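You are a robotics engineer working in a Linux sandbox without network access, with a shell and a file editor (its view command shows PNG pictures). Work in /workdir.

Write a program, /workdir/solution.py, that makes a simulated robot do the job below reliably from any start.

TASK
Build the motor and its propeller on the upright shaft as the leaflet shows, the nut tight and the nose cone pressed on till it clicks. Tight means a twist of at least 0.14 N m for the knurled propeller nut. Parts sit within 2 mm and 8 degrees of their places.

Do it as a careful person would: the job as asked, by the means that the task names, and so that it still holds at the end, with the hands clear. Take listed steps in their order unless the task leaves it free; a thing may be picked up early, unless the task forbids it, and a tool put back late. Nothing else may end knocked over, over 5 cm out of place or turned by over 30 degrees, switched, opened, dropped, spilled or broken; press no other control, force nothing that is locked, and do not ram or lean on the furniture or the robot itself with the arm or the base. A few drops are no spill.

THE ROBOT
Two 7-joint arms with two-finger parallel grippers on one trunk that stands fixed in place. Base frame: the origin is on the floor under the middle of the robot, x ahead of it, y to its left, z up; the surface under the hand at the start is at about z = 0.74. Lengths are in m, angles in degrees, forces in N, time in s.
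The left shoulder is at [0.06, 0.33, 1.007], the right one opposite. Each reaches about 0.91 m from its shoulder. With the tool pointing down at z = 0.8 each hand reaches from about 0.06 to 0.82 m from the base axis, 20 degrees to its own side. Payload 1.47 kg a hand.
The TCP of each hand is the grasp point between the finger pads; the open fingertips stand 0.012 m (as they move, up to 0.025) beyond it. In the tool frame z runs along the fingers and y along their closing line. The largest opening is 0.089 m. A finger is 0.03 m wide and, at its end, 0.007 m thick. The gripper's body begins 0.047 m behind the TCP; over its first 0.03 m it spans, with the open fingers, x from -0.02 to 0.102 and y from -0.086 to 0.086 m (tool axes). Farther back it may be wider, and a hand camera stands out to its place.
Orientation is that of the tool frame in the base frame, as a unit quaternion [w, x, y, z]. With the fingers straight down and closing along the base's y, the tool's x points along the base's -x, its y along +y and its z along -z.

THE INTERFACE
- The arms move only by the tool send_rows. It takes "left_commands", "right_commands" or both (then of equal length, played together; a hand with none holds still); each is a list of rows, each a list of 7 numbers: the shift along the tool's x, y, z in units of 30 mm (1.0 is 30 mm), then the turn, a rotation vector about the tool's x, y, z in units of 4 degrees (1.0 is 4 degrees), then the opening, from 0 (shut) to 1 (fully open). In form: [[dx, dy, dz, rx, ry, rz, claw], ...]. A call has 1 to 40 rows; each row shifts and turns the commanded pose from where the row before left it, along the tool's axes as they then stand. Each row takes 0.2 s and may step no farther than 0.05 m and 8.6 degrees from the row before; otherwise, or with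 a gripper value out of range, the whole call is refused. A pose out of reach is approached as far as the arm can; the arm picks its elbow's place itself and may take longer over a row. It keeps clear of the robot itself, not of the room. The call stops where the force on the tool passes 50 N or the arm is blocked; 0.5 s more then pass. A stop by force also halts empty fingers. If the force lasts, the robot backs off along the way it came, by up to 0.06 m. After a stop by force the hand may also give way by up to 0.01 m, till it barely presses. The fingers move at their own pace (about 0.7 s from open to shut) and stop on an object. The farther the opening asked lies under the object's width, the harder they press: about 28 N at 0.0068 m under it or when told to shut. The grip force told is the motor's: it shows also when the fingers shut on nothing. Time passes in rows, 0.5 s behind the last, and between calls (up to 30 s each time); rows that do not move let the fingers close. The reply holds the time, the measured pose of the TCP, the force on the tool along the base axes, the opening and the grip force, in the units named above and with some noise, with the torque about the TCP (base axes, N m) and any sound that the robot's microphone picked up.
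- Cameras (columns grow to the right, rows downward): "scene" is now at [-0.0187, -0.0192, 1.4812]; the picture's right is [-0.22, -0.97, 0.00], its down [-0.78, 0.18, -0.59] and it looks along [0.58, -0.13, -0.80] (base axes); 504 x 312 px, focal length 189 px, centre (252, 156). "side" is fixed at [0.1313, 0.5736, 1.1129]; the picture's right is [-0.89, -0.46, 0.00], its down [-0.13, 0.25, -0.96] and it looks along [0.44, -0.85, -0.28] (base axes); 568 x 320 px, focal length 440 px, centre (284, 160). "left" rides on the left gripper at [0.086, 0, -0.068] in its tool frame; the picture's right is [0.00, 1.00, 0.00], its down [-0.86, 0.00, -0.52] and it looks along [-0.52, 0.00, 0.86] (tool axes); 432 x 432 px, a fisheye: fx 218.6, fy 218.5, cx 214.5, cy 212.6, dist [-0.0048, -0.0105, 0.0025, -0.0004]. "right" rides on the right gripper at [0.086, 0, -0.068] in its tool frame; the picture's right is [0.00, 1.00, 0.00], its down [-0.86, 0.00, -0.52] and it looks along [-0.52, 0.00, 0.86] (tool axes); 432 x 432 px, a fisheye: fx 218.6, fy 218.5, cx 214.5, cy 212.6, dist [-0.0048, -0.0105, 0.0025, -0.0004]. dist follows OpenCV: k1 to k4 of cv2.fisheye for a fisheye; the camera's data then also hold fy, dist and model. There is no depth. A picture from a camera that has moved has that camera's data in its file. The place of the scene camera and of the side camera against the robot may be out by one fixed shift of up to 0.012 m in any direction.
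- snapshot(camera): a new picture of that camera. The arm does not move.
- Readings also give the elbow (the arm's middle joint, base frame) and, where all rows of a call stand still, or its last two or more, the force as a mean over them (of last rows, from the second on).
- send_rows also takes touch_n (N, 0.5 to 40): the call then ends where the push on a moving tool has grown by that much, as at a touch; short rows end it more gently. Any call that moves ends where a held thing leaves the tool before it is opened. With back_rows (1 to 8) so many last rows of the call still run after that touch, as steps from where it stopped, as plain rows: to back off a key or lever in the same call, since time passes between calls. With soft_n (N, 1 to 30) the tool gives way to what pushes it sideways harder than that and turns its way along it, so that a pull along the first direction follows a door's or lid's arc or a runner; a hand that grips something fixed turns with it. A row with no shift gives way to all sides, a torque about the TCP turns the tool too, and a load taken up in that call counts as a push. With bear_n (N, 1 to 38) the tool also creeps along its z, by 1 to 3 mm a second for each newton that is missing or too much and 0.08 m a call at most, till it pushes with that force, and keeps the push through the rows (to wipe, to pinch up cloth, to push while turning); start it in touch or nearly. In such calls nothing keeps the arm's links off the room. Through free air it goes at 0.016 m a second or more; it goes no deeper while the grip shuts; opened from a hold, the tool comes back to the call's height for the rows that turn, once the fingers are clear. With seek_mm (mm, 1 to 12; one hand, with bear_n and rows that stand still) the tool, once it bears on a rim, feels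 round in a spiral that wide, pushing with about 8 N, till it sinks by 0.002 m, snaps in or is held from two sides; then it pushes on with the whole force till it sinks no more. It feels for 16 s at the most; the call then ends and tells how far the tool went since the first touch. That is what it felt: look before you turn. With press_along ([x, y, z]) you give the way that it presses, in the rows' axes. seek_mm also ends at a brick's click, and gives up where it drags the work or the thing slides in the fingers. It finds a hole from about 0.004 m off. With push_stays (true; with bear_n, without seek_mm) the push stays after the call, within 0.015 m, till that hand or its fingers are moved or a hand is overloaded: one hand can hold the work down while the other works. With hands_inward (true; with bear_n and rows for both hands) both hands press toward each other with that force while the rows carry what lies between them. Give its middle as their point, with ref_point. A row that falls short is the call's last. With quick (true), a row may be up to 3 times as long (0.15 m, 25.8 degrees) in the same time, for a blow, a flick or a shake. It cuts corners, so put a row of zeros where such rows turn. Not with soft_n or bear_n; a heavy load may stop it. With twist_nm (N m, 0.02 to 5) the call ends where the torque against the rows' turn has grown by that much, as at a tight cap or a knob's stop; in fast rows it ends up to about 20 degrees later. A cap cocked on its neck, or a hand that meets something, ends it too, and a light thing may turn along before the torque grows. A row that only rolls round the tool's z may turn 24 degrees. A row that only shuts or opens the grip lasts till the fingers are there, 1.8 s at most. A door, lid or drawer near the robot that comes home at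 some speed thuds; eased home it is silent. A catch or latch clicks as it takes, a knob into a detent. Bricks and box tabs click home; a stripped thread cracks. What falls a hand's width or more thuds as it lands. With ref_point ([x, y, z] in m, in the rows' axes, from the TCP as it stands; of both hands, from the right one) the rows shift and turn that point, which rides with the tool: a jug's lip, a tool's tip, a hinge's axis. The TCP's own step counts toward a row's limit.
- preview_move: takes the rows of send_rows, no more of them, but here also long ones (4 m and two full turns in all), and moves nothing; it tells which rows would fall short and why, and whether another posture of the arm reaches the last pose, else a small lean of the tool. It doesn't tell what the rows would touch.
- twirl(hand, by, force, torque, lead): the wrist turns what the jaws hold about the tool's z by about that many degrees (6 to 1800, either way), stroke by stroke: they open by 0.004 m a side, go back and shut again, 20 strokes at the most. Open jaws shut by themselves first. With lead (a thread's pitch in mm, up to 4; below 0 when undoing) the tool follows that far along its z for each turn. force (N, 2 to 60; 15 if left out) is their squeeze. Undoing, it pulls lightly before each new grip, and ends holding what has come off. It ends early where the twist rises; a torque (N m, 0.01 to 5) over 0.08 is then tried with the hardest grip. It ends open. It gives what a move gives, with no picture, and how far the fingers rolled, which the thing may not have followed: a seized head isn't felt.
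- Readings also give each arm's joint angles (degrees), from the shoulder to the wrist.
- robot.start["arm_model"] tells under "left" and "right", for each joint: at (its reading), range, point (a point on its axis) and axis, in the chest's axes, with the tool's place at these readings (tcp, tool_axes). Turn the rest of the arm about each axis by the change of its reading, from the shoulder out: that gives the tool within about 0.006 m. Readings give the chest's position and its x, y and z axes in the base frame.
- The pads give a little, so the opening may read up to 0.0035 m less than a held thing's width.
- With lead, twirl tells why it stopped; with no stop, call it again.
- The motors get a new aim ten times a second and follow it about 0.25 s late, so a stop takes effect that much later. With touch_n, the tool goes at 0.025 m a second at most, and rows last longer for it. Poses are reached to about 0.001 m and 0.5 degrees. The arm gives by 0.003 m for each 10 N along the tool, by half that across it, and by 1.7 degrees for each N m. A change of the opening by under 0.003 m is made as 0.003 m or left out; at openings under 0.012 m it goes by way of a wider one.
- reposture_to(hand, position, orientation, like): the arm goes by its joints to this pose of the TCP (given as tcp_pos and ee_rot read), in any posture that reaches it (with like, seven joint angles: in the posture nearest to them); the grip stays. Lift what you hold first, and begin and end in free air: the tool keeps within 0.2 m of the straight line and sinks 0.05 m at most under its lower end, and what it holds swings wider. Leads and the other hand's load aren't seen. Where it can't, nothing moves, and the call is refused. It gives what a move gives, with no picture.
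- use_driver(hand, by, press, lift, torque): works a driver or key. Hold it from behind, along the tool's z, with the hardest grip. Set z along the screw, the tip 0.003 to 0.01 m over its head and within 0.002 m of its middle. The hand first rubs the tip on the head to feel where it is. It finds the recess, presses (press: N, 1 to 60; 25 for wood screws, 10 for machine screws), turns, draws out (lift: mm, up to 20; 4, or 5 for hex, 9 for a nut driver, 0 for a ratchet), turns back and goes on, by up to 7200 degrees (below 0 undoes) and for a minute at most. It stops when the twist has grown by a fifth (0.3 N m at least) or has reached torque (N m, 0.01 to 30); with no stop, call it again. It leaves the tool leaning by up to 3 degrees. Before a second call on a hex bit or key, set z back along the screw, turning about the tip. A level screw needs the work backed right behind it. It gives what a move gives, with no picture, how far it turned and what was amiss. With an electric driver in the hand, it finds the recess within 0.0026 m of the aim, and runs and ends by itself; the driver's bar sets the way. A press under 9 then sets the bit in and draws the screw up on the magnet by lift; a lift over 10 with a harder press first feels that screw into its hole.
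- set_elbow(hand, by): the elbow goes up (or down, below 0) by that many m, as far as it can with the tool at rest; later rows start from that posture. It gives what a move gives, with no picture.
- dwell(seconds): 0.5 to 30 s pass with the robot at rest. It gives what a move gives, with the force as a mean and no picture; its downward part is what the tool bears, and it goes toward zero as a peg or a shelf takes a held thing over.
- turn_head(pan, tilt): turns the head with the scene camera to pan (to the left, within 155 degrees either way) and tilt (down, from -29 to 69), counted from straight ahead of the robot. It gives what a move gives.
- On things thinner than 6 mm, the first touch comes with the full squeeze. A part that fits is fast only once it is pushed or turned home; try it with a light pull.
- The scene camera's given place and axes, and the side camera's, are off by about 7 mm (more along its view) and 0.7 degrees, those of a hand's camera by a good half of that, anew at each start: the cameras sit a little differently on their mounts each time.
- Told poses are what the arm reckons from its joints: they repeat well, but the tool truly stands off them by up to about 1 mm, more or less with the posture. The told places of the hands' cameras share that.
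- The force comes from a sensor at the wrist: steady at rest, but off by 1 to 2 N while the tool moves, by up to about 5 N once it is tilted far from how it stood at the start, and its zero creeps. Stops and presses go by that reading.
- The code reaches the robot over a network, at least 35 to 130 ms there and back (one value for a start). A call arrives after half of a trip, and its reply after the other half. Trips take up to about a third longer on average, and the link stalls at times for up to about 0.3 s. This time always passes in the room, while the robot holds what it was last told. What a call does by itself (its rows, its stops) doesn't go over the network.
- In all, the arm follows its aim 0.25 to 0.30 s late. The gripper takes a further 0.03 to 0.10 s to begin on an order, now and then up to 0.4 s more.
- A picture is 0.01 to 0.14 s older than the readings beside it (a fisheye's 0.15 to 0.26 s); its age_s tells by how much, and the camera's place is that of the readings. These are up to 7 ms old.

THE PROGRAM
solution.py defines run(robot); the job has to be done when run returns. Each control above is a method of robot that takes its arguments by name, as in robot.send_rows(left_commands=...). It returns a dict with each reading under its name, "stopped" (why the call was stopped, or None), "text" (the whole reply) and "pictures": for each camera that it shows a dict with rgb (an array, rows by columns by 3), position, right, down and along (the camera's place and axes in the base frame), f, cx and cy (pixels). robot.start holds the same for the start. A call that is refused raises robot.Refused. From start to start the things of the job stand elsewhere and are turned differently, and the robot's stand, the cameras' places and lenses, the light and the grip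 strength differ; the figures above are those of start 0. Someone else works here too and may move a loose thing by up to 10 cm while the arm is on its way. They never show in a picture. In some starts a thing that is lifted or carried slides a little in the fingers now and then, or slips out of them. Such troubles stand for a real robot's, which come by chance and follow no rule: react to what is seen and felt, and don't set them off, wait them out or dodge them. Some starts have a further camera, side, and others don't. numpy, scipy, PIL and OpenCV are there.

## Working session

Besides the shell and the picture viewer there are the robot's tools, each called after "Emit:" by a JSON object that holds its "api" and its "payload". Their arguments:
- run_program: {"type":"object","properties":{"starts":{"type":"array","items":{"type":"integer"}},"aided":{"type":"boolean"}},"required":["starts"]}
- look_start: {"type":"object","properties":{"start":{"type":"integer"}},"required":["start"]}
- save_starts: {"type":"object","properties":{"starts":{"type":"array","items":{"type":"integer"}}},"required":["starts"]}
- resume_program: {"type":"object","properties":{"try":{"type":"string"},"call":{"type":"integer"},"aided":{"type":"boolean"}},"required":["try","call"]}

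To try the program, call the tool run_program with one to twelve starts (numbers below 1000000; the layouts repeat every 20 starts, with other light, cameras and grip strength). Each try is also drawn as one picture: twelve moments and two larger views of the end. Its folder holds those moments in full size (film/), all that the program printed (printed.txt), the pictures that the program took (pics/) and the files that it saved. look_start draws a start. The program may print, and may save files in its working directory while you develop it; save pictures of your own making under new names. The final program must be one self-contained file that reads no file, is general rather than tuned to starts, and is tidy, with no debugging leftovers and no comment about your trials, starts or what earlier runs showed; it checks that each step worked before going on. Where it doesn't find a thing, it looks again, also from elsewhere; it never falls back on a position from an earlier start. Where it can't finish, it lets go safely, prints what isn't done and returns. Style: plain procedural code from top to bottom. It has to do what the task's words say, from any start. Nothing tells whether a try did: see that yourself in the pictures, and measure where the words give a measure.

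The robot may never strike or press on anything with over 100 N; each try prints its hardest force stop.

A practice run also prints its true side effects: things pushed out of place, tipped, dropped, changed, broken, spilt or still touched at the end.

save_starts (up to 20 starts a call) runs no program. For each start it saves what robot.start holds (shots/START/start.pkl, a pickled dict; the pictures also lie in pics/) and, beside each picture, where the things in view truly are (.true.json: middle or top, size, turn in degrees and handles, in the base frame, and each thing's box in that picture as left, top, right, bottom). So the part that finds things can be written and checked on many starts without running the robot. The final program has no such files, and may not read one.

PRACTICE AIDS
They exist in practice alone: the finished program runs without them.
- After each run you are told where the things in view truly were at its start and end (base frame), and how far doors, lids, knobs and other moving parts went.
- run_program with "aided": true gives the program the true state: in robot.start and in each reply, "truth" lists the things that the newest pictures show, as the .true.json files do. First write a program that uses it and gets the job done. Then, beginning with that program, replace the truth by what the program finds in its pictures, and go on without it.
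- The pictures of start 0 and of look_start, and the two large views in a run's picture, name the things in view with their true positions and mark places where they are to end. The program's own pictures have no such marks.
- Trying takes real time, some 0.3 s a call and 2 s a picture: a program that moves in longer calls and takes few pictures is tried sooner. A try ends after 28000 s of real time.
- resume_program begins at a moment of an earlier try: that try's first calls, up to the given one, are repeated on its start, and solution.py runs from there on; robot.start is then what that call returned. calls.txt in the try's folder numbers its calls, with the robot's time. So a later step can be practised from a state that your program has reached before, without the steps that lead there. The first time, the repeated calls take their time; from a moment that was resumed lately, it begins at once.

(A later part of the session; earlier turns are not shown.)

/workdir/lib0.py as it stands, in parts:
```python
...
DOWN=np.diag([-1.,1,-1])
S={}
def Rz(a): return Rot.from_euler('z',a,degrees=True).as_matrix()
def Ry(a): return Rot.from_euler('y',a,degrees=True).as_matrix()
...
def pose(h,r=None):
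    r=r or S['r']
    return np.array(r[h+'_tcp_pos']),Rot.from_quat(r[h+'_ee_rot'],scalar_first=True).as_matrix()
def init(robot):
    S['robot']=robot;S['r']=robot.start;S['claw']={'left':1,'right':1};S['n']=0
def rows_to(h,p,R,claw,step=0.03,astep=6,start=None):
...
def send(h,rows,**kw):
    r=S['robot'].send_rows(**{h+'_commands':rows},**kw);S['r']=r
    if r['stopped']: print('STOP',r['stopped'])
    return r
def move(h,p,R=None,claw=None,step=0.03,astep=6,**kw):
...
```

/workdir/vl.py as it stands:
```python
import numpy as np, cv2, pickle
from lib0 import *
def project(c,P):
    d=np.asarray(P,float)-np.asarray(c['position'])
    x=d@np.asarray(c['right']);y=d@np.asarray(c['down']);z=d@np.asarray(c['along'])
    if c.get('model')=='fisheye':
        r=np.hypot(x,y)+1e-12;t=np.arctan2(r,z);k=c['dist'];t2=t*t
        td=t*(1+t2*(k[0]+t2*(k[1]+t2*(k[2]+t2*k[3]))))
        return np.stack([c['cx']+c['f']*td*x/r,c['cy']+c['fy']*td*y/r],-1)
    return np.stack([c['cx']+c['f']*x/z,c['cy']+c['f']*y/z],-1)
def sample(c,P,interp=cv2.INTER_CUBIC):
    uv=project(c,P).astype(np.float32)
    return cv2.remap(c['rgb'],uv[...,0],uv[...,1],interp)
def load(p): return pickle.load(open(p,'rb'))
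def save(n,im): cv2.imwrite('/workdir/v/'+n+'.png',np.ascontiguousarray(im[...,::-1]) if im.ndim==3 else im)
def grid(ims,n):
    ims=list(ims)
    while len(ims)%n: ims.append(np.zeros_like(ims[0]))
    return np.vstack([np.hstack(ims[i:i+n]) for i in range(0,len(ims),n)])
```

```bash
cd /workdir; cat runs/003_start0/printed.txt | cut -c1-170 | head -95; python3 -c "
from vl import *
N='nut washer hub plate prop b1 spacer stator mount bell'.split()
ims=[cv2.resize(load(f'runs/003_start0/{n}_top.pkl')['pictures']['right']['rgb'][70:230,134:294],None,fx=2.5,fy=2.5,interpolation=cv2.INTER_CUBIC) for n in N]
ims+=[cv2.resize(load(f'runs/003_start0/{n}_grip.pkl')['pictures']['right']['rgb'][180:340,134:294][::-1,::-1],None,fx=2.5,fy=2.5,interpolation=cv2.INTER_CUBIC) for n in N]
save('parts',grid(ims,5))
ims=[load(f'runs/003_start0/{n}.pkl')['pictures']['right']['rgb'][::-1,::-1] for n in 'shaft0 shaft1 shaft2 shaft3 open1 open0.75 open0.55 open0.45 open0.3 open0.18 open0.0 prop_grip'.split()]
save('sh',grid(ims,4))
"
```

```text
move left [0.4  0.3  1.05] err mm [-0.9 -0.1  0.1] deg [0. 0. 0.] F [-0.1, 0.3, 0.0] w 0.0888 t 2.8
move right [ 0.625 -0.4    0.92 ] err mm [ 0.3  0.1 -0.8] deg [-0.11  0.23 -0.11] F [-0.2, 0.6, 0.0] w 0.0888 t 5.2
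move right [ 0.625 -0.4    0.8  ] err mm [0.3 0.  1. ] deg [ 0.11 -0.11  0.  ] F [-0.3, 0.3, -0.3] w 0.0888 t 6.6
move right [ 0.565 -0.4    0.8  ] err mm [-0.4 -0.3  0.2] deg [ 0.11 -0.34  0.11] F [-0.1, 0.1, 0.1] w 0.0888 t 7.9
move right [ 0.565 -0.4    0.786] err mm [-0.1  0.2 -0.9] deg [0.   0.34 0.  ] F [-0.4, 0.7, -0.3] w 0.0888 t 8.8
move right [ 0.565 -0.4    0.92 ] err mm [-0.2 -1.3  0.7] deg [0.   0.   0.11] F [-0.1, 0.0, -0.3] w 0.0888 t 10.5
move right [ 0.625 -0.34   0.92 ] err mm [0.2 0.4 0.1] deg [0.   0.23 0.11] F [0.1, 0.0, -0.2] w 0.0888 t 11.7
move right [ 0.625 -0.34   0.8  ] err mm [0.6 0.9 0.4] deg [-0.34 -0.34  0.  ] F [-0.3, 0.3, 0.2] w 0.0888 t 13.4
move right [ 0.565 -0.34   0.8  ] err mm [-0.5 -0.3 -0.7] deg [ 0.11 -0.34  0.  ] F [-0.6, 0.1, -0.4] w 0.0888 t 14.7
move right [ 0.565 -0.34   0.786] err mm [ 0.4 -0.1  1.2] deg [0.11 0.34 0.  ] F [-0.1, 1.1, 1.7] w 0.0888 t 15.7
move right [ 0.565 -0.34   0.92 ] err mm [-0.1 -0.4 -0.5] deg [0. 0. 0.] F [-0.2, 0.3, -0.4] w 0.0888 t 17.4
move right [ 0.625 -0.28   0.92 ] err mm [ 0.4 -0.4 -0.4] deg [0.   0.23 0.11] F [-0.3, 0.1, -0.6] w 0.0888 t 18.6
move right [ 0.625 -0.28   0.8  ] err mm [-0.2  0.9  0.2] deg [ 0.11 -0.23 -0.46] F [-0.2, 0.3, -0.3] w 0.0888 t 20.2
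move right [ 0.565 -0.28   0.8  ] err mm [-0.1 -0.8  0.3] deg [ 0.23 -0.46  0.11] F [-0.2, 0.1, 0.0] w 0.0888 t 21.3
move right [ 0.565 -0.28   0.786] err mm [0.5 1.1 0. ] deg [-0.34  0.23  0.  ] F [-0.2, 0.3, 0.2] w 0.0888 t 22.2
move right [ 0.565 -0.28   0.92 ] err mm [ 0.4 -0.4  0.3] deg [0.   0.11 0.11] F [-0.2, -0.1, 0.0] w 0.0888 t 23.9
move right [ 0.545 -0.305  0.92 ] err mm [ 0.   0.4 -0.2] deg [0. 0. 0.] F [-0.2, 0.1, -0.1] w 0.0888 t 24.9
move right [ 0.545 -0.305  0.8  ] err mm [-0.4 -0.2 -0.2] deg [0.   0.23 0.11] F [-0.3, 0.3, 0.0] w 0.0888 t 26.5
move right [ 0.485 -0.305  0.8  ] err mm [-0.2 -0.4  0. ] deg [ 0.11 -0.11  0.11] F [0.3, -0.1, 0.1] w 0.0888 t 27.6
move right [ 0.485 -0.305  0.786] err mm [-0.1  0.  -0.6] deg [-0.34  0.   -0.34] F [-0.1, -0.4, -0.4] w 0.0888 t 28.5
move right [ 0.485 -0.305  0.92 ] err mm [-0.2  1.2  0.2] deg [ 0.11 -0.11  0.  ] F [-0.2, 0.5, -0.5] w 0.0888 t 30.3
move right [ 0.465 -0.33   0.92 ] err mm [ 0.3 -0.4  0.4] deg [ 0.   -0.11  0.  ] F [-0.4, 0.2, 0.0] w 0.0888 t 31.3
move right [ 0.465 -0.33   0.8  ] err mm [-0.7 -0.3 -0.2] deg [0.11 0.11 0.  ] F [-0.6, 0.0, -0.2] w 0.0888 t 33.0
move right [ 0.405 -0.33   0.8  ] err mm [0.  0.3 0.4] deg [ 0.23 -0.11  0.  ] F [-0.5, 0.5, 0.1] w 0.0888 t 34.1
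move right [ 0.405 -0.33   0.786] err mm [ 0.3  0.  -0.3] deg [-0.34  0.11  0.  ] F [0.0, 0.3, -0.4] w 0.0888 t 35.0
move right [ 0.405 -0.33   0.92 ] err mm [-0.3  0.1 -0.1] deg [0.   0.23 0.11] F [-0.3, 0.4, -0.1] w 0.0888 t 36.8
move right [ 0.625 -0.02   0.92 ] err mm [0.5 0.  0.9] deg [ 0.23 -0.11  0.  ] F [-0.2, 0.3, 0.0] w 0.0888 t 40.8
move right [ 0.625 -0.02   0.8  ] err mm [-0.3  1.  -0.3] deg [-0.23 -0.11 -0.11] F [-0.2, 0.2, -0.1] w 0.0888 t 43.2
move right [ 0.565 -0.02   0.8  ] err mm [-0.1  1.1 -0.1] deg [-0.23 -0.11 -0.11] F [-0.1, 0.5, 0.0] w 0.0888 t 45.1
move right [ 0.565 -0.02   0.786] err mm [ 0.  -1.4 -0.4] deg [0.34 0.   0.  ] F [0.0, 0.3, 0.2] w 0.0888 t 46.8
move right [ 0.565 -0.02   0.92 ] err mm [ 0.5 -0.2  0.5] deg [0.   0.34 0.  ] F [-0.4, 0.5, 0.0] w 0.0888 t 48.5
move right [0.625 0.1   0.92 ] err mm [-30.9 -65.1   0.4] deg [-0.11  0.11  0.46] F [0.1, 0.2, 0.0] w 0.0888 t 49.9
move right [0.625 0.1   0.8  ] err mm [-30.7 -64.1 118.1] deg [-0.11  0.    0.34] F [-0.1, 0.1, 0.2] w 0.0888 t 50.7
move right [0.565 0.1   0.8  ] err mm [ 28.3 -60.4 109.4] deg [0.   0.   0.34] F [-0.2, 0.5, -0.3] w 0.0888 t 51.6
move right [0.565 0.1   0.786] err mm [ 26.1 -57.1 113.6] deg [-0.46 -0.11  0.92] F [-0.4, 0.3, -0.2] w 0.0888 t 52.5
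move right [0.565 0.1   0.92 ] err mm [ 26.  -56.4 -20.6] deg [-0.46 -0.11  0.92] F [-0.3, 0.5, -0.1] w 0.0888 t 53.4
move right [0.653 0.16  0.92 ] err mm [ -62.  -116.3  -20.6] deg [-0.46 -0.11  0.92] F [-0.4, 0.5, -0.1] w 0.0888 t 54.2
move right [0.653 0.16  0.8  ] err mm [ -62.  -116.4   99.5] deg [-0.46 -0.11  0.92] F [-0.4, 0.4, -0.1] w 0.0888 t 55.0
move right [0.593 0.16  0.8  ] err mm [  -1.9 -116.2   98.7] deg [-0.57 -0.11  0.92] F [-0.4, 0.3, 0.0] w 0.0888 t 55.9
move right [0.593 0.16  0.786] err mm [  -1.5 -115.2  111.5] deg [-0.46 -0.11  0.92] F [-0.5, 0.4, -0.1] w 0.0888 t 56.8
move right [0.593 0.16  0.92 ] err mm [  -1.5 -115.2  -22.3] deg [-0.57 -0.11  0.92] F [-0.3, 0.4, -0.1] w 0.0888 t 57.7
move right [0.54  0.015 0.92 ] err mm [ 0.  -0.5  0.4] deg [-0.11 -0.46  0.34] F [-0.2, 0.2, -0.1] w 0.0888 t 59.1
move right [0.54  0.015 0.8  ] err mm [-1.   0.3 -0.5] deg [ 0.    0.34 -0.23] F [-0.2, 0.4, 0.2] w 0.0888 t 60.7
move right [0.48  0.015 0.8  ] err mm [1.  0.3 0.5] deg [ 0.   -0.46 -0.11] F [-0.3, 0.4, 0.0] w 0.0888 t 61.8
move right [0.48  0.015 0.786] err mm [-0.8  0.  -0.9] deg [0.   0.34 0.23] F [-0.3, 0.4, 0.3] w 0.0888 t 62.7
move right [0.48  0.015 0.92 ] err mm [-0.2 -0.5  0. ] deg [-0.11  0.11 -0.34] F [-0.2, 0.2, -0.2] w 0.0888 t 64.4
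move right [0.44  0.037 0.92 ] err mm [ 0.2  0.8 -0.2] deg [ 0.11 -0.34  0.23] F [-0.2, 0.0, -0.2] w 0.0888 t 65.4
move right [0.44  0.037 0.8  ] err mm [-0.3  0.   0.8] deg [0.   0.11 0.11] F [-0.3, 0.3, 0.0] w 0.0888 t 66.9
move right [0.38  0.037 0.8  ] err mm [ 0.1 -1.1  0. ] deg [ 0.    0.   -0.23] F [-0.2, 0.1, -0.2] w 0.0888 t 68.0
move right [0.38  0.037 0.786] err mm [-0.2  0.6  0.1] deg [0.   0.11 0.23] F [-0.5, 0.6, -0.1] w 0.0888 t 68.8
move right [0.38  0.037 0.92 ] err mm [-0.1  0.1  0.2] deg [-0.23  0.   -0.23] F [0.0, 0.4, -0.2] w 0.0888 t 70.5
move right [ 0.49 -0.15  0.92] err mm [-0.1  0.1  0.5] deg [ 0.    0.   -0.34] F [-0.2, 0.4, 0.0] w 0.0888 t 72.7
move right [ 0.49 -0.15  0.88] err mm [-0.2 -0.3 -0.5] deg [0.11 0.   0.34] F [-0.2, 0.4, 0.0] w 0.0888 t 74.0
move right [ 0.49 -0.15  0.84] err mm [0.3 0.1 0.7] deg [0.23 0.11 0.34] F [-0.3, 0.2, 0.2] w 0.0888 t 75.1
move right [ 0.52 -0.15  0.84] err mm [ 0.1  0.2 -0.5] deg [ 0.11  0.23 -0.23] F [-0.3, 0.4, -0.2] w 0.0888 t 76.0
move right [ 0.49 -0.15  0.92] err mm [-0.2 -0.3  0.3] deg [-0.23 -0.57 -0.11] F [0.1, 0.3, -0.1] w 0.0888 t 77.3
move right [0.47 0.11 0.92] err mm [ 0.9 -9.2  0.2] deg [ 0.23 -0.11  0.  ] F [-0.4, 0.3, -0.3] w 0.0888 t 79.8
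move right [0.47  0.11  0.785] err mm [-0.9 -0.8  0.1] deg [-0.11  0.34  0.  ] F [-0.3, 0.3, -0.1] w 0.0888 t 81.6
STOP stopped in row 26 (right hand): the force on the tool changed by as much as was asked; the commanded pose now lies on the row's line, as far along as the tool got
move right [0.47  0.11  0.755] err mm [-0.6 -0.2  6.4] deg [0.   0.23 0.  ] F [-0.4, 0.5, 0.6] w 0.0888 t 88.6
1 0.0888 [0.4694, 0.1098, 0.7614] [-0.4, 0.5, 0.6]
move right [0.47  0.11  0.785] err mm [-0.7  0.3  0. ] deg [-0.34 -0.34  0.  ] F [-0.2, 0.4, -0.2] w 0.0667 t 90.2
STOP stopped in row 18 (right hand): the force on the tool changed by as much as was asked; the commanded pose now lies on the row's line, as far along as the tool got
move right [0.47  0.11  0.755] err mm [ 0.6 -1.  13.9] deg [-0.34 -0.34  0.34] F [-0.3, 0.4, 0.1] w 0.0667 t 95.7
0.75 0.0667 [0.4706, 0.109, 0.7689] [-0.3, 0.4, 0.1]
move right [0.47  0.11  0.785] err mm [  1.2  -1.8 -13. ] deg [-0.11 -0.34  0.57] F [-0.3, -3.0, 5.6] w 0.0497 t 97.3
STOP stopped in row 3 (right hand): the force on the tool changed by as much as was asked; the commanded pose now lies on the row's line, as far along as the tool got
move right [0.47  0.11  0.755] err mm [ 1.1 -1.6 17.2] deg [ 0.   -0.23  0.46] F [-0.5, 0.5, 0.6] w 0.0488 t 99.6
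0.55 0.0488 [0.4711, 0.1084, 0.7722] [-0.5, 0.5, 0.6]
move right [0.47  0.11  0.785] err mm [ 0.9 -1.2 -4. ] deg [-0.23  0.11  0.  ] F [-0.2, 0.4, 0.1] w 0.04 t 101.2
STOP stopped in row 11 (right hand): the force on the tool changed by as much as was asked; the commanded pose now lies on the row's line, as far along as the tool got
move right [0.47  0.11  0.755] err mm [ 0.8 -1.2 18.4] deg [-0.11  0.11  0.  ] F [-0.1, 0.4, 0.5] w 0.04 t 105.2
0.45 0.04 [0.4708, 0.1088, 0.7734] [-0.1, 0.4, 0.5]
move right [0.47  0.11  0.785] err mm [ 1.1 -1.6 -7.8] deg [-0.11  0.11 -0.11] F [-0.1, 0.4, 0.0] w 0.0269 t 106.2
STOP stopped in row 6 (right hand): the force on the tool changed by as much as was asked; the commanded pose now lies on the row's line, as far along as the tool got
move right [0.47  0.11  0.755] err mm [ 1.1 -1.5 19.2] deg [-0.11  0.11  0.  ] F [-0.2, 0.7, 0.6] w 0.0269 t 109.1
0.3 0.0269 [0.4711, 0.1085, 0.7742] [-0.2, 0.7, 0.6]
move right [0.47  0.11  0.785] err mm [ 0.9 -1.8 -8.1] deg [-0.23  0.    0.  ] F [-0.2, 0.5, 0.0] w 0.0161 t 110.7
STOP stopped in row 5 (right hand): the force on the tool changed by as much as was asked; the commanded pose now lies on the row's line, as far along as the tool got
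move right [0.47  0.11  0.755] err mm [ 0.3 -1.3 19.4] deg [-0.11  0.11  0.  ] F [-0.4, 0.8, 0.5] w 0.0161 t 113.5
0.18 0.0161 [0.4703, 0.1087, 0.7744] [-0.4, 0.8, 0.5]
move right [0.47  0.11  0.785] err mm [ 0.5 -1.6 -8.4] deg [-0.11  0.    0.  ] F [-0.2, 0.4, 0.1] w 0.0 t 114.5
STOP stopped in row 6 (right hand): the force on the tool changed by as much as was asked; the commanded pose now lies on the row's line, as far along as the tool got
move right [0.47  0.11  0.755] err mm [ 0.7 -1.4 18.3] deg [-0.11  0.11  0.  ] F [0.0, 0.5, 0.3] w 0.0 t 117.4
0.0 0.0 [0.4707, 0.1086, 0.7733] [0.0, 0.5, 0.3]
t: 117.4
left_tcp_pos: [0.3999, 0.2996, 1.0501]
left_ee_rot: [-0.001, 0.0, 1.0, 0.0]
left_force: [0.3, 0.1, -0.1]
left_wrist_torque: [-0.01, 0.04, -0.01]
left_width: 0.0888
left_finger_force: 0.1
left_joint angles: [13.3, -27.1, -6.5, 128.8, -3.0, 78.2, -171.9]
left_elbow: [-0.023, 0.3562, 1.292]
right_tcp_pos: [0.4707, 0.1086, 0.7733]
```

View /workdir/v/parts.png

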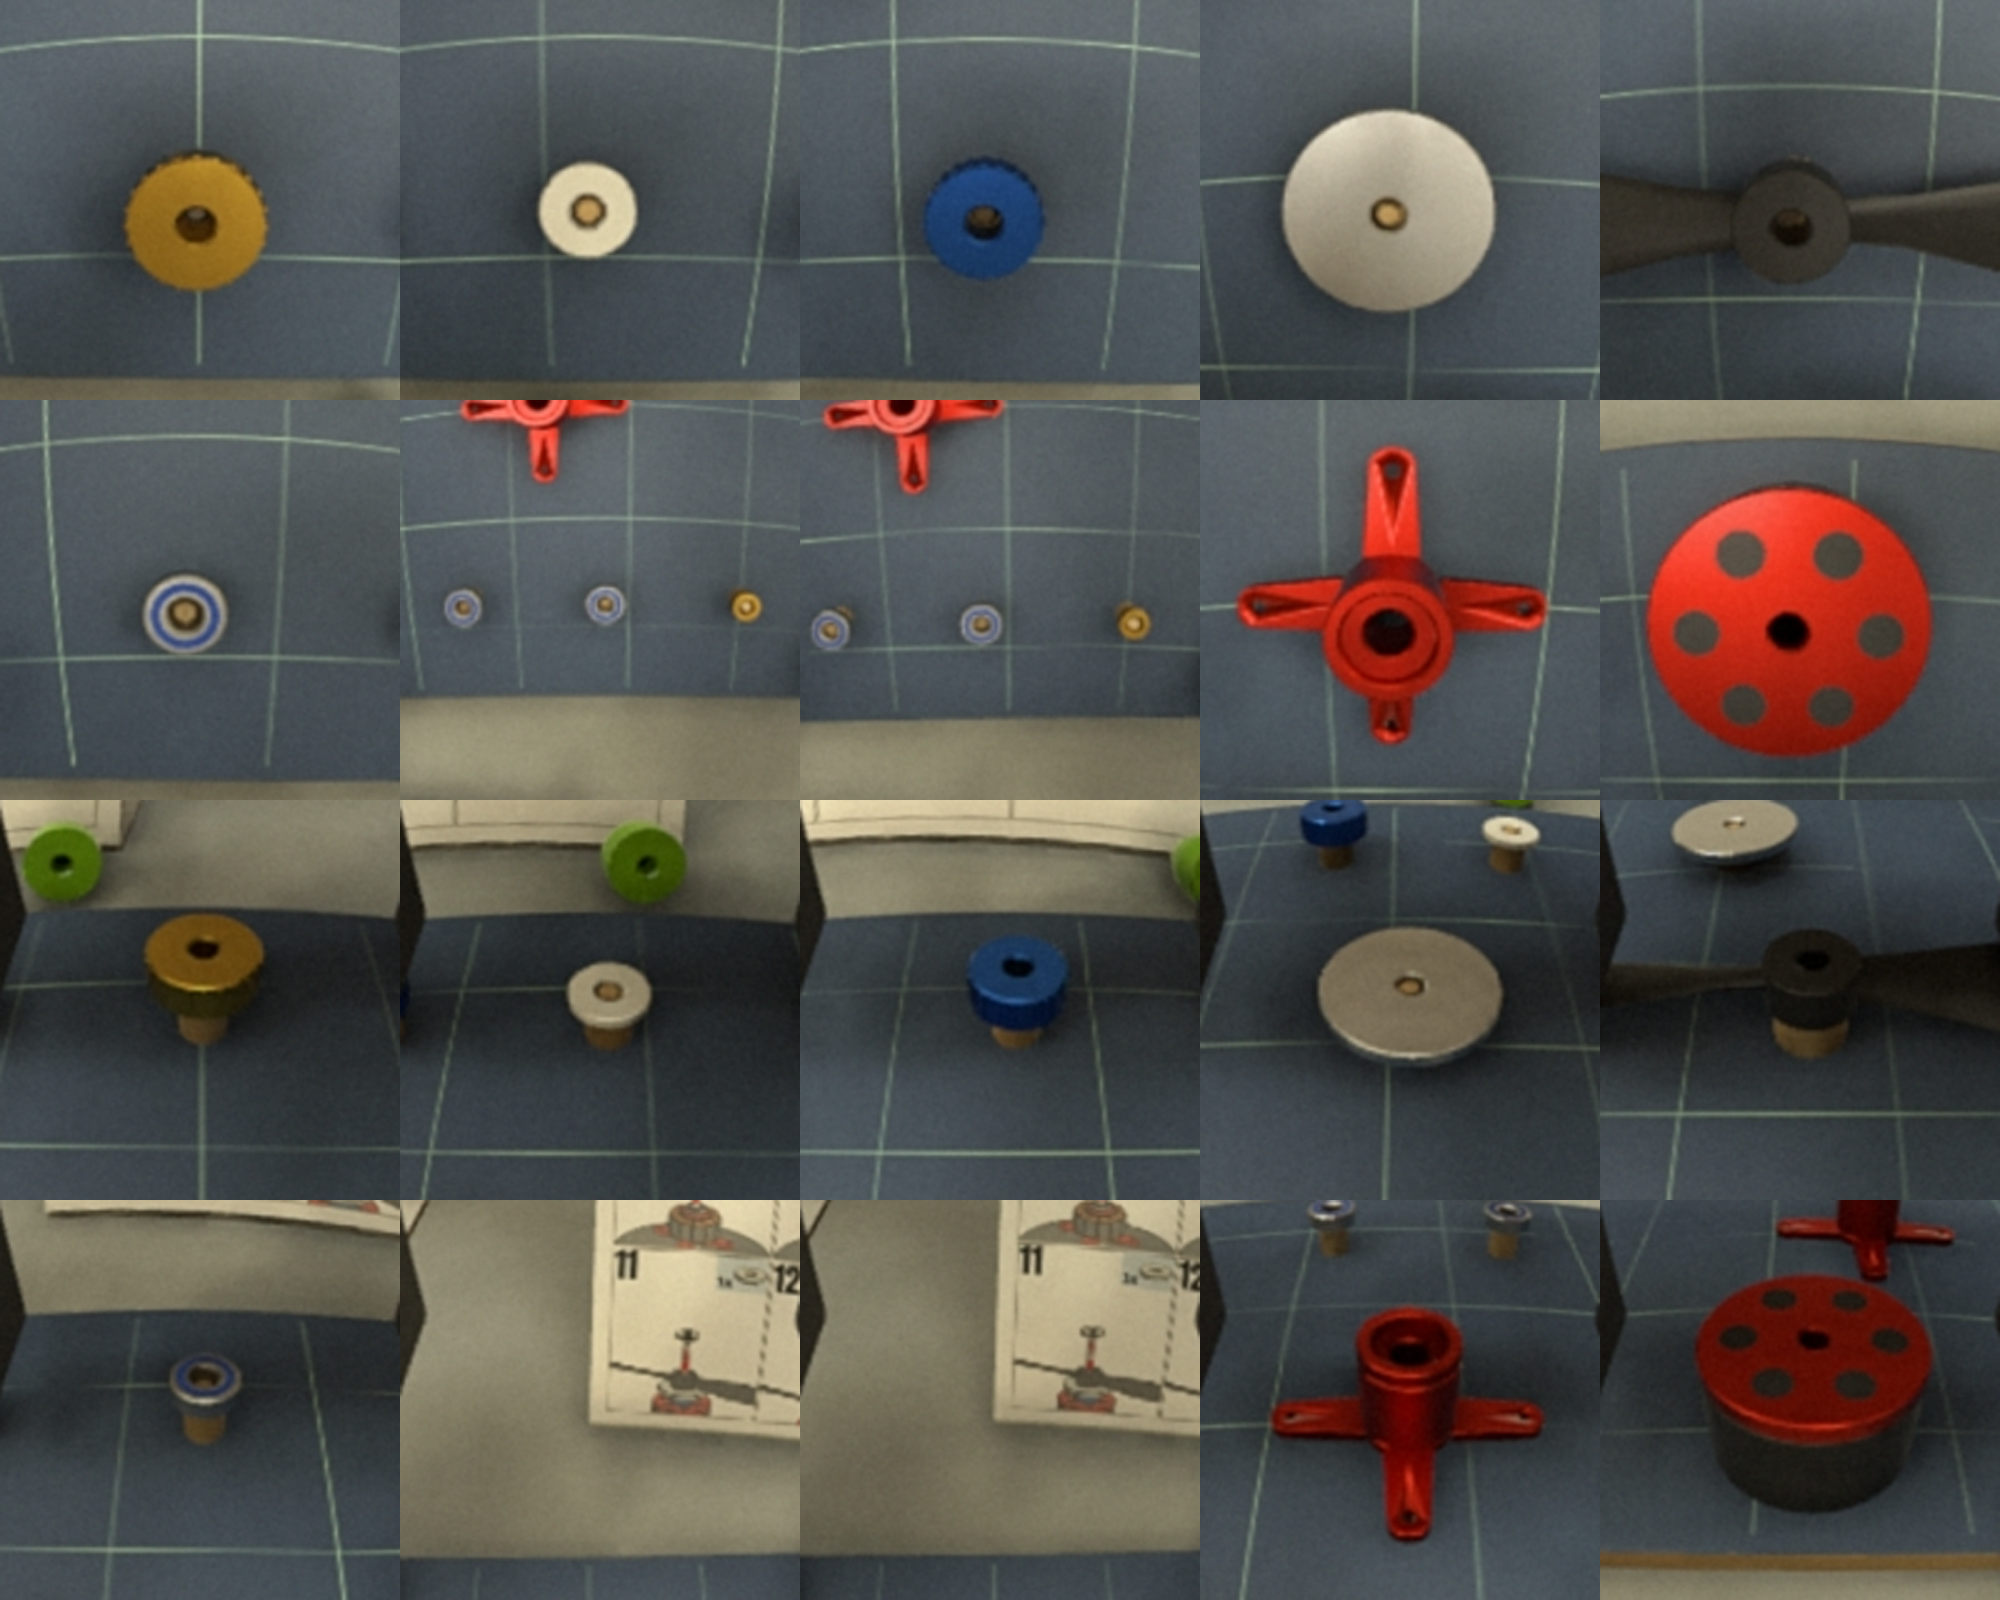

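View /workdir/v/sh.png

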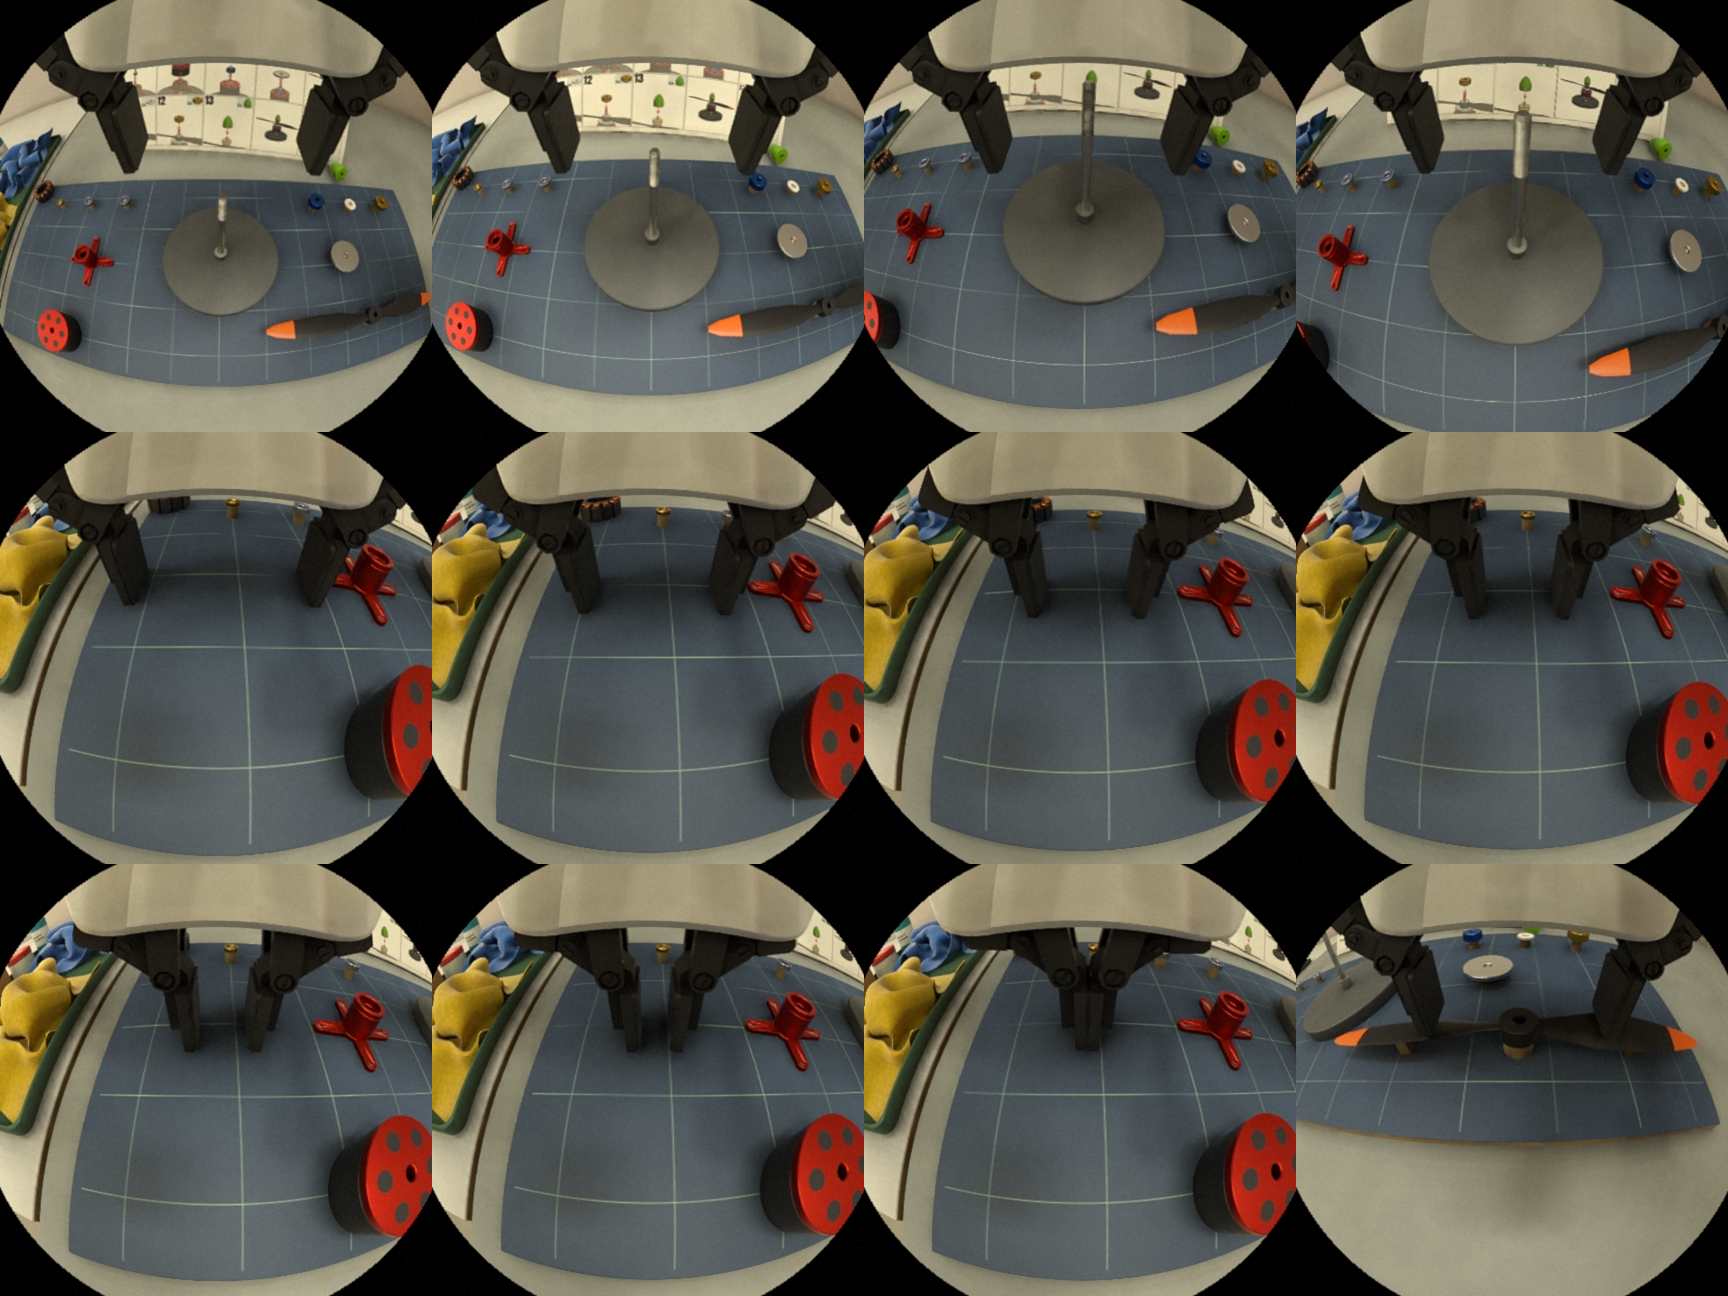

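```bash
cd /workdir; cat > e3.py <<'E'
import time
def extra(r): return r['text'].split('head pan, tilt')[1].split('\n',1)[1:]
def run(robot):
    init(robot)
    h='right'
    r=move('left',[0.25,0.50,1.05],Rz(30)@DOWN); print(extra(r))
    for p,R in (([0.49,-0.15,0.92],DOWN),([0.55,0.1,0.85],Rz(35)@Ry(-25)@DOWN)):
        p=np.array(p)
        r=move(h,p,R); print(extra(r),r['right_joint angles'])
        def show(n):
            q,Q=pose(h);print(n,np.round((q-p)*1000,1),np.round(Rot.from_matrix(R.T@Q).as_rotvec(degrees=True),2),S['r']['right_force'],S['r']['right_wrist_torque'],S['r']['t'],extra(S['r']))
        for i in range(3):
            t=time.time();send(h,[[0]*6+[1]]*(1+2*i));show(f'zero {time.time()-t:.2f}')
        for ax in range(3):
          for s in (1,1,1,1,-1,-1,-1,-1):
            d=np.zeros(3);d[ax]=s*0.0002
            send(h,[[*map(float,R.T@d/0.03),0,0,0,1]]);show(f'ax{ax} {s}')
        for i in range(4):
            send(h,rows_to(h,p,R,1));show('corr')
        for i in range(2):
            t=time.time();c=robot.snapshot(camera=h)['pictures'][h];print(time.time()-t,{k:v for k,v in c.items() if k!='rgb'})
        S['r']=robot.dwell(seconds=1);show('dwell')
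    r=robot.snapshot(camera=h);print(r.keys())
    r=robot.preview_move(right_commands=rows_to(h,[0.8,0.1,0.85],DOWN,1));print(r)
    r=robot.reposture_to(hand=h,position=[0.45,-0.3,0.95],orientation=[0,1,0,0]);print(r['text'])
E
cat lib0.py e3.py > solution.py
```

```text
(no output)
```

Emit:
{"api": "run_program", "payload": {"starts": [0], "aided": true}}

```text
start 0: the program ran to its end; ended at 70 s after 74 calls; force stops 0; side effects: none; picture: runs/004_start0/film.png
truly, at the start (base frame, m): ball bearing middle [0.565, -0.02, 0.764], turned -90.0 degrees; cross mount middle [0.48, 0.015, 0.763], turned -90.0 degrees; copper stator middle [0.593, 0.16, 0.759], turned 153.0 degrees; ball bearing middle [0.565, 0.04, 0.764], turned -90.0 degrees; brass spacer middle [0.565, 0.1, 0.763], turned -90.0 degrees; motor bell middle [0.38, 0.037, 0.764], turned 89.0 degrees; blue drive hub middle [0.565, -0.28, 0.766], turned -90.0 degrees; spinner backplate middle [0.485, -0.305, 0.763], turned -90.0 degrees; black propeller middle [0.405, -0.33, 0.767], turned -90.0 degrees; white washer middle [0.565, -0.34, 0.762], turned -90.0 degrees; knurled propeller nut middle [0.565, -0.4, 0.768], turned -90.0 degrees; green nose cone middle [0.648, -0.35, 0.751], turned -51.0 degrees; motor stand middle [0.49, -0.15, 0.81], turned -90.0 degrees; motor kit board middle [0.48, -0.15, 0.752], turned -90.0 degrees; yellow cloth middle [0.492, 0.31, 0.758], its own corners [[0.415, 0.42, 0.745], [0.406, 0.241, 0.745], [0.57, 0.227, 0.76], [0.565, 0.396, 0.745]], 38% lying open; motor leaflet middle [0.776, -0.167, 0.873], turned -95.0 degrees
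truly, at the end (base frame, m): ball bearing middle [0.565, -0.02, 0.764], turned -90.0 degrees; cross mount middle [0.48, 0.015, 0.763], turned -90.0 degrees; copper stator middle [0.593, 0.16, 0.759], turned 153.0 degrees; ball bearing middle [0.565, 0.04, 0.764], turned -90.0 degrees; brass spacer middle [0.565, 0.1, 0.763], turned -90.0 degrees; motor bell middle [0.38, 0.037, 0.764], turned 89.0 degrees; blue drive hub middle [0.565, -0.28, 0.766], turned -90.0 degrees; spinner backplate middle [0.485, -0.305, 0.763], turned -90.0 degrees; black propeller middle [0.405, -0.33, 0.767], turned -90.0 degrees; white washer middle [0.565, -0.34, 0.762], turned -90.0 degrees; knurled propeller nut middle [0.565, -0.4, 0.768], turned -90.0 degrees; green nose cone middle [0.648, -0.35, 0.751], turned -51.0 degrees; motor stand middle [0.49, -0.15, 0.81], turned -90.0 degrees; motor kit board middle [0.48, -0.15, 0.752], turned -90.0 degrees; pad carton middle [0.44, 0.441, 0.767], turned -90.0 degrees; motor leaflet middle [0.776, -0.167, 0.873], turned -95.0 degrees
re': [0.565, -0.28, 0.766], 'size': [0.022, 0.022, 0.01], 'yaw': -90.0, 'tilt': 0, 'foot_top_z': [0.761, 0.771]}, {'name': 'spinner backplate', 'centre': [0.485, -0.305, 0.763], 'size': [0.042, 0.042, 0.004], 'yaw': -90.0, 'tilt': 0, 'foot_top_z': [0.761, 0.765]}, {'name': 'black propeller', 'centre': [0.405, -0.33, 0.767], 'size': [0.268, 0.025, 0.012], 'yaw': -90.0, 'tilt': 0, 'foot_top_z': [0.761, 0.773]}, {'name': 'white washer', 'centre': [0.565, -0.34, 0.762], 'size': [0.019, 0.019, 0.003], 'yaw': -90.0, 'tilt': 0, 'foot_top_z': [0.761, 0.764]}, {'name': 'knurled propeller nut', 'centre': [0.565, -0.4, 0.768], 'size': [0.025, 0.025, 0.014], 'yaw': -90.0, 'tilt': 0, 'foot_top_z': [0.761, 0.775]}, {'name':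 'green nose cone', 'centre': [0.648, -0.35, 0.751], 'size': [0.027, 0.027, 0.034], 'yaw': -51.0, 'tilt': 105, 'foot_top_z': [0.729, 0.773]}, {'name': 'yellow cloth', 'centre': [0.492, 0.31, 0.758], 'corners': [[0.406, 0.241, 0.745], [0.57, 0.227, 0.76], [0.565, 0.396, 0.745], [0.415, 0.42, 0.745]], 'top_z': 0.796, 'own_corners': [[0.415, 0.42, 0.745], [0.406, 0.241, 0.745], [0.57, 0.227, 0.76], [0.565, 0.396, 0.745]], 'lies_open': 0.38}, {'name': 'blue cloth', 'centre': [0.684, 0.316, 0.762], 'corners': [[0.584, 0.346, 0.745], [0.62, 0.23, 0.745], [0.774, 0.241, 0.781], [0.709, 0.407, 0.745]], 'top_z': 0.794, 'own_corners': [[0.584, 0.346, 0.745], [0.62, 0.23, 0.745], [0.774, 0.241, 0.781], [0.709, 0.407, 0.745]], 'lies_open': 0.32}, {'name': 'motor stand', 'centre': [0.49, -0.15, 0.81], 'size': [0.132, 0.132, 0.122], 'yaw': -90.0, 'tilt': 0, 'foot_top_z': [0.749, 0.871]}, {'name': 'green wash tray', 'centre': [0.588, 0.35, 0.748], 'size': [0.25, 0.376, 0.016], 'yaw': -90.0, 'tilt': 0, 'foot_top_z': [0.74, 0.756]}], 'pictures': {}}
t: 70.4
left_tcp_pos: [0.2497, 0.4995, 1.0496]
left_ee_rot: [0.001, -0.261, 0.965, 0.001]
left_force: [0.1, 0.0, -0.2]
left_wrist_torque: [0.01, 0.01, -0.01]
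left_width: 0.0888
left_finger_force: 0.0
left_joint angles: [5.5, -54.8, -28.8, 139.0, -23.4, 91.7, -162.8]
left_elbow: [-0.149, 0.3762, 1.2139]
right_tcp_pos: [0.4496, -0.3, 0.9496]
right_ee_rot: [0.0, 1.0, 0.001, 0.002]
right_force: [-0.4, 0.4, 0.1]
right_wrist_torque: [-0.05, -0.06, 0.01]
right_width: 0.0888
right_finger_force: 0.0
right_joint angles: [25.4, -15.0, -19.8, 134.6, -5.9, 59.5, 9.1]
right_elbow: [0.042, -0.3582, 1.3031]
chest position: [-0.0, 0.0001, 1.0072]
chest axes: [[1.0, 0.0, 0.0], [0.0, 1.0, 0.0], [0.0, 0.0, 1.0]]
head pan, tilt: [-12.9, 53.6]
```

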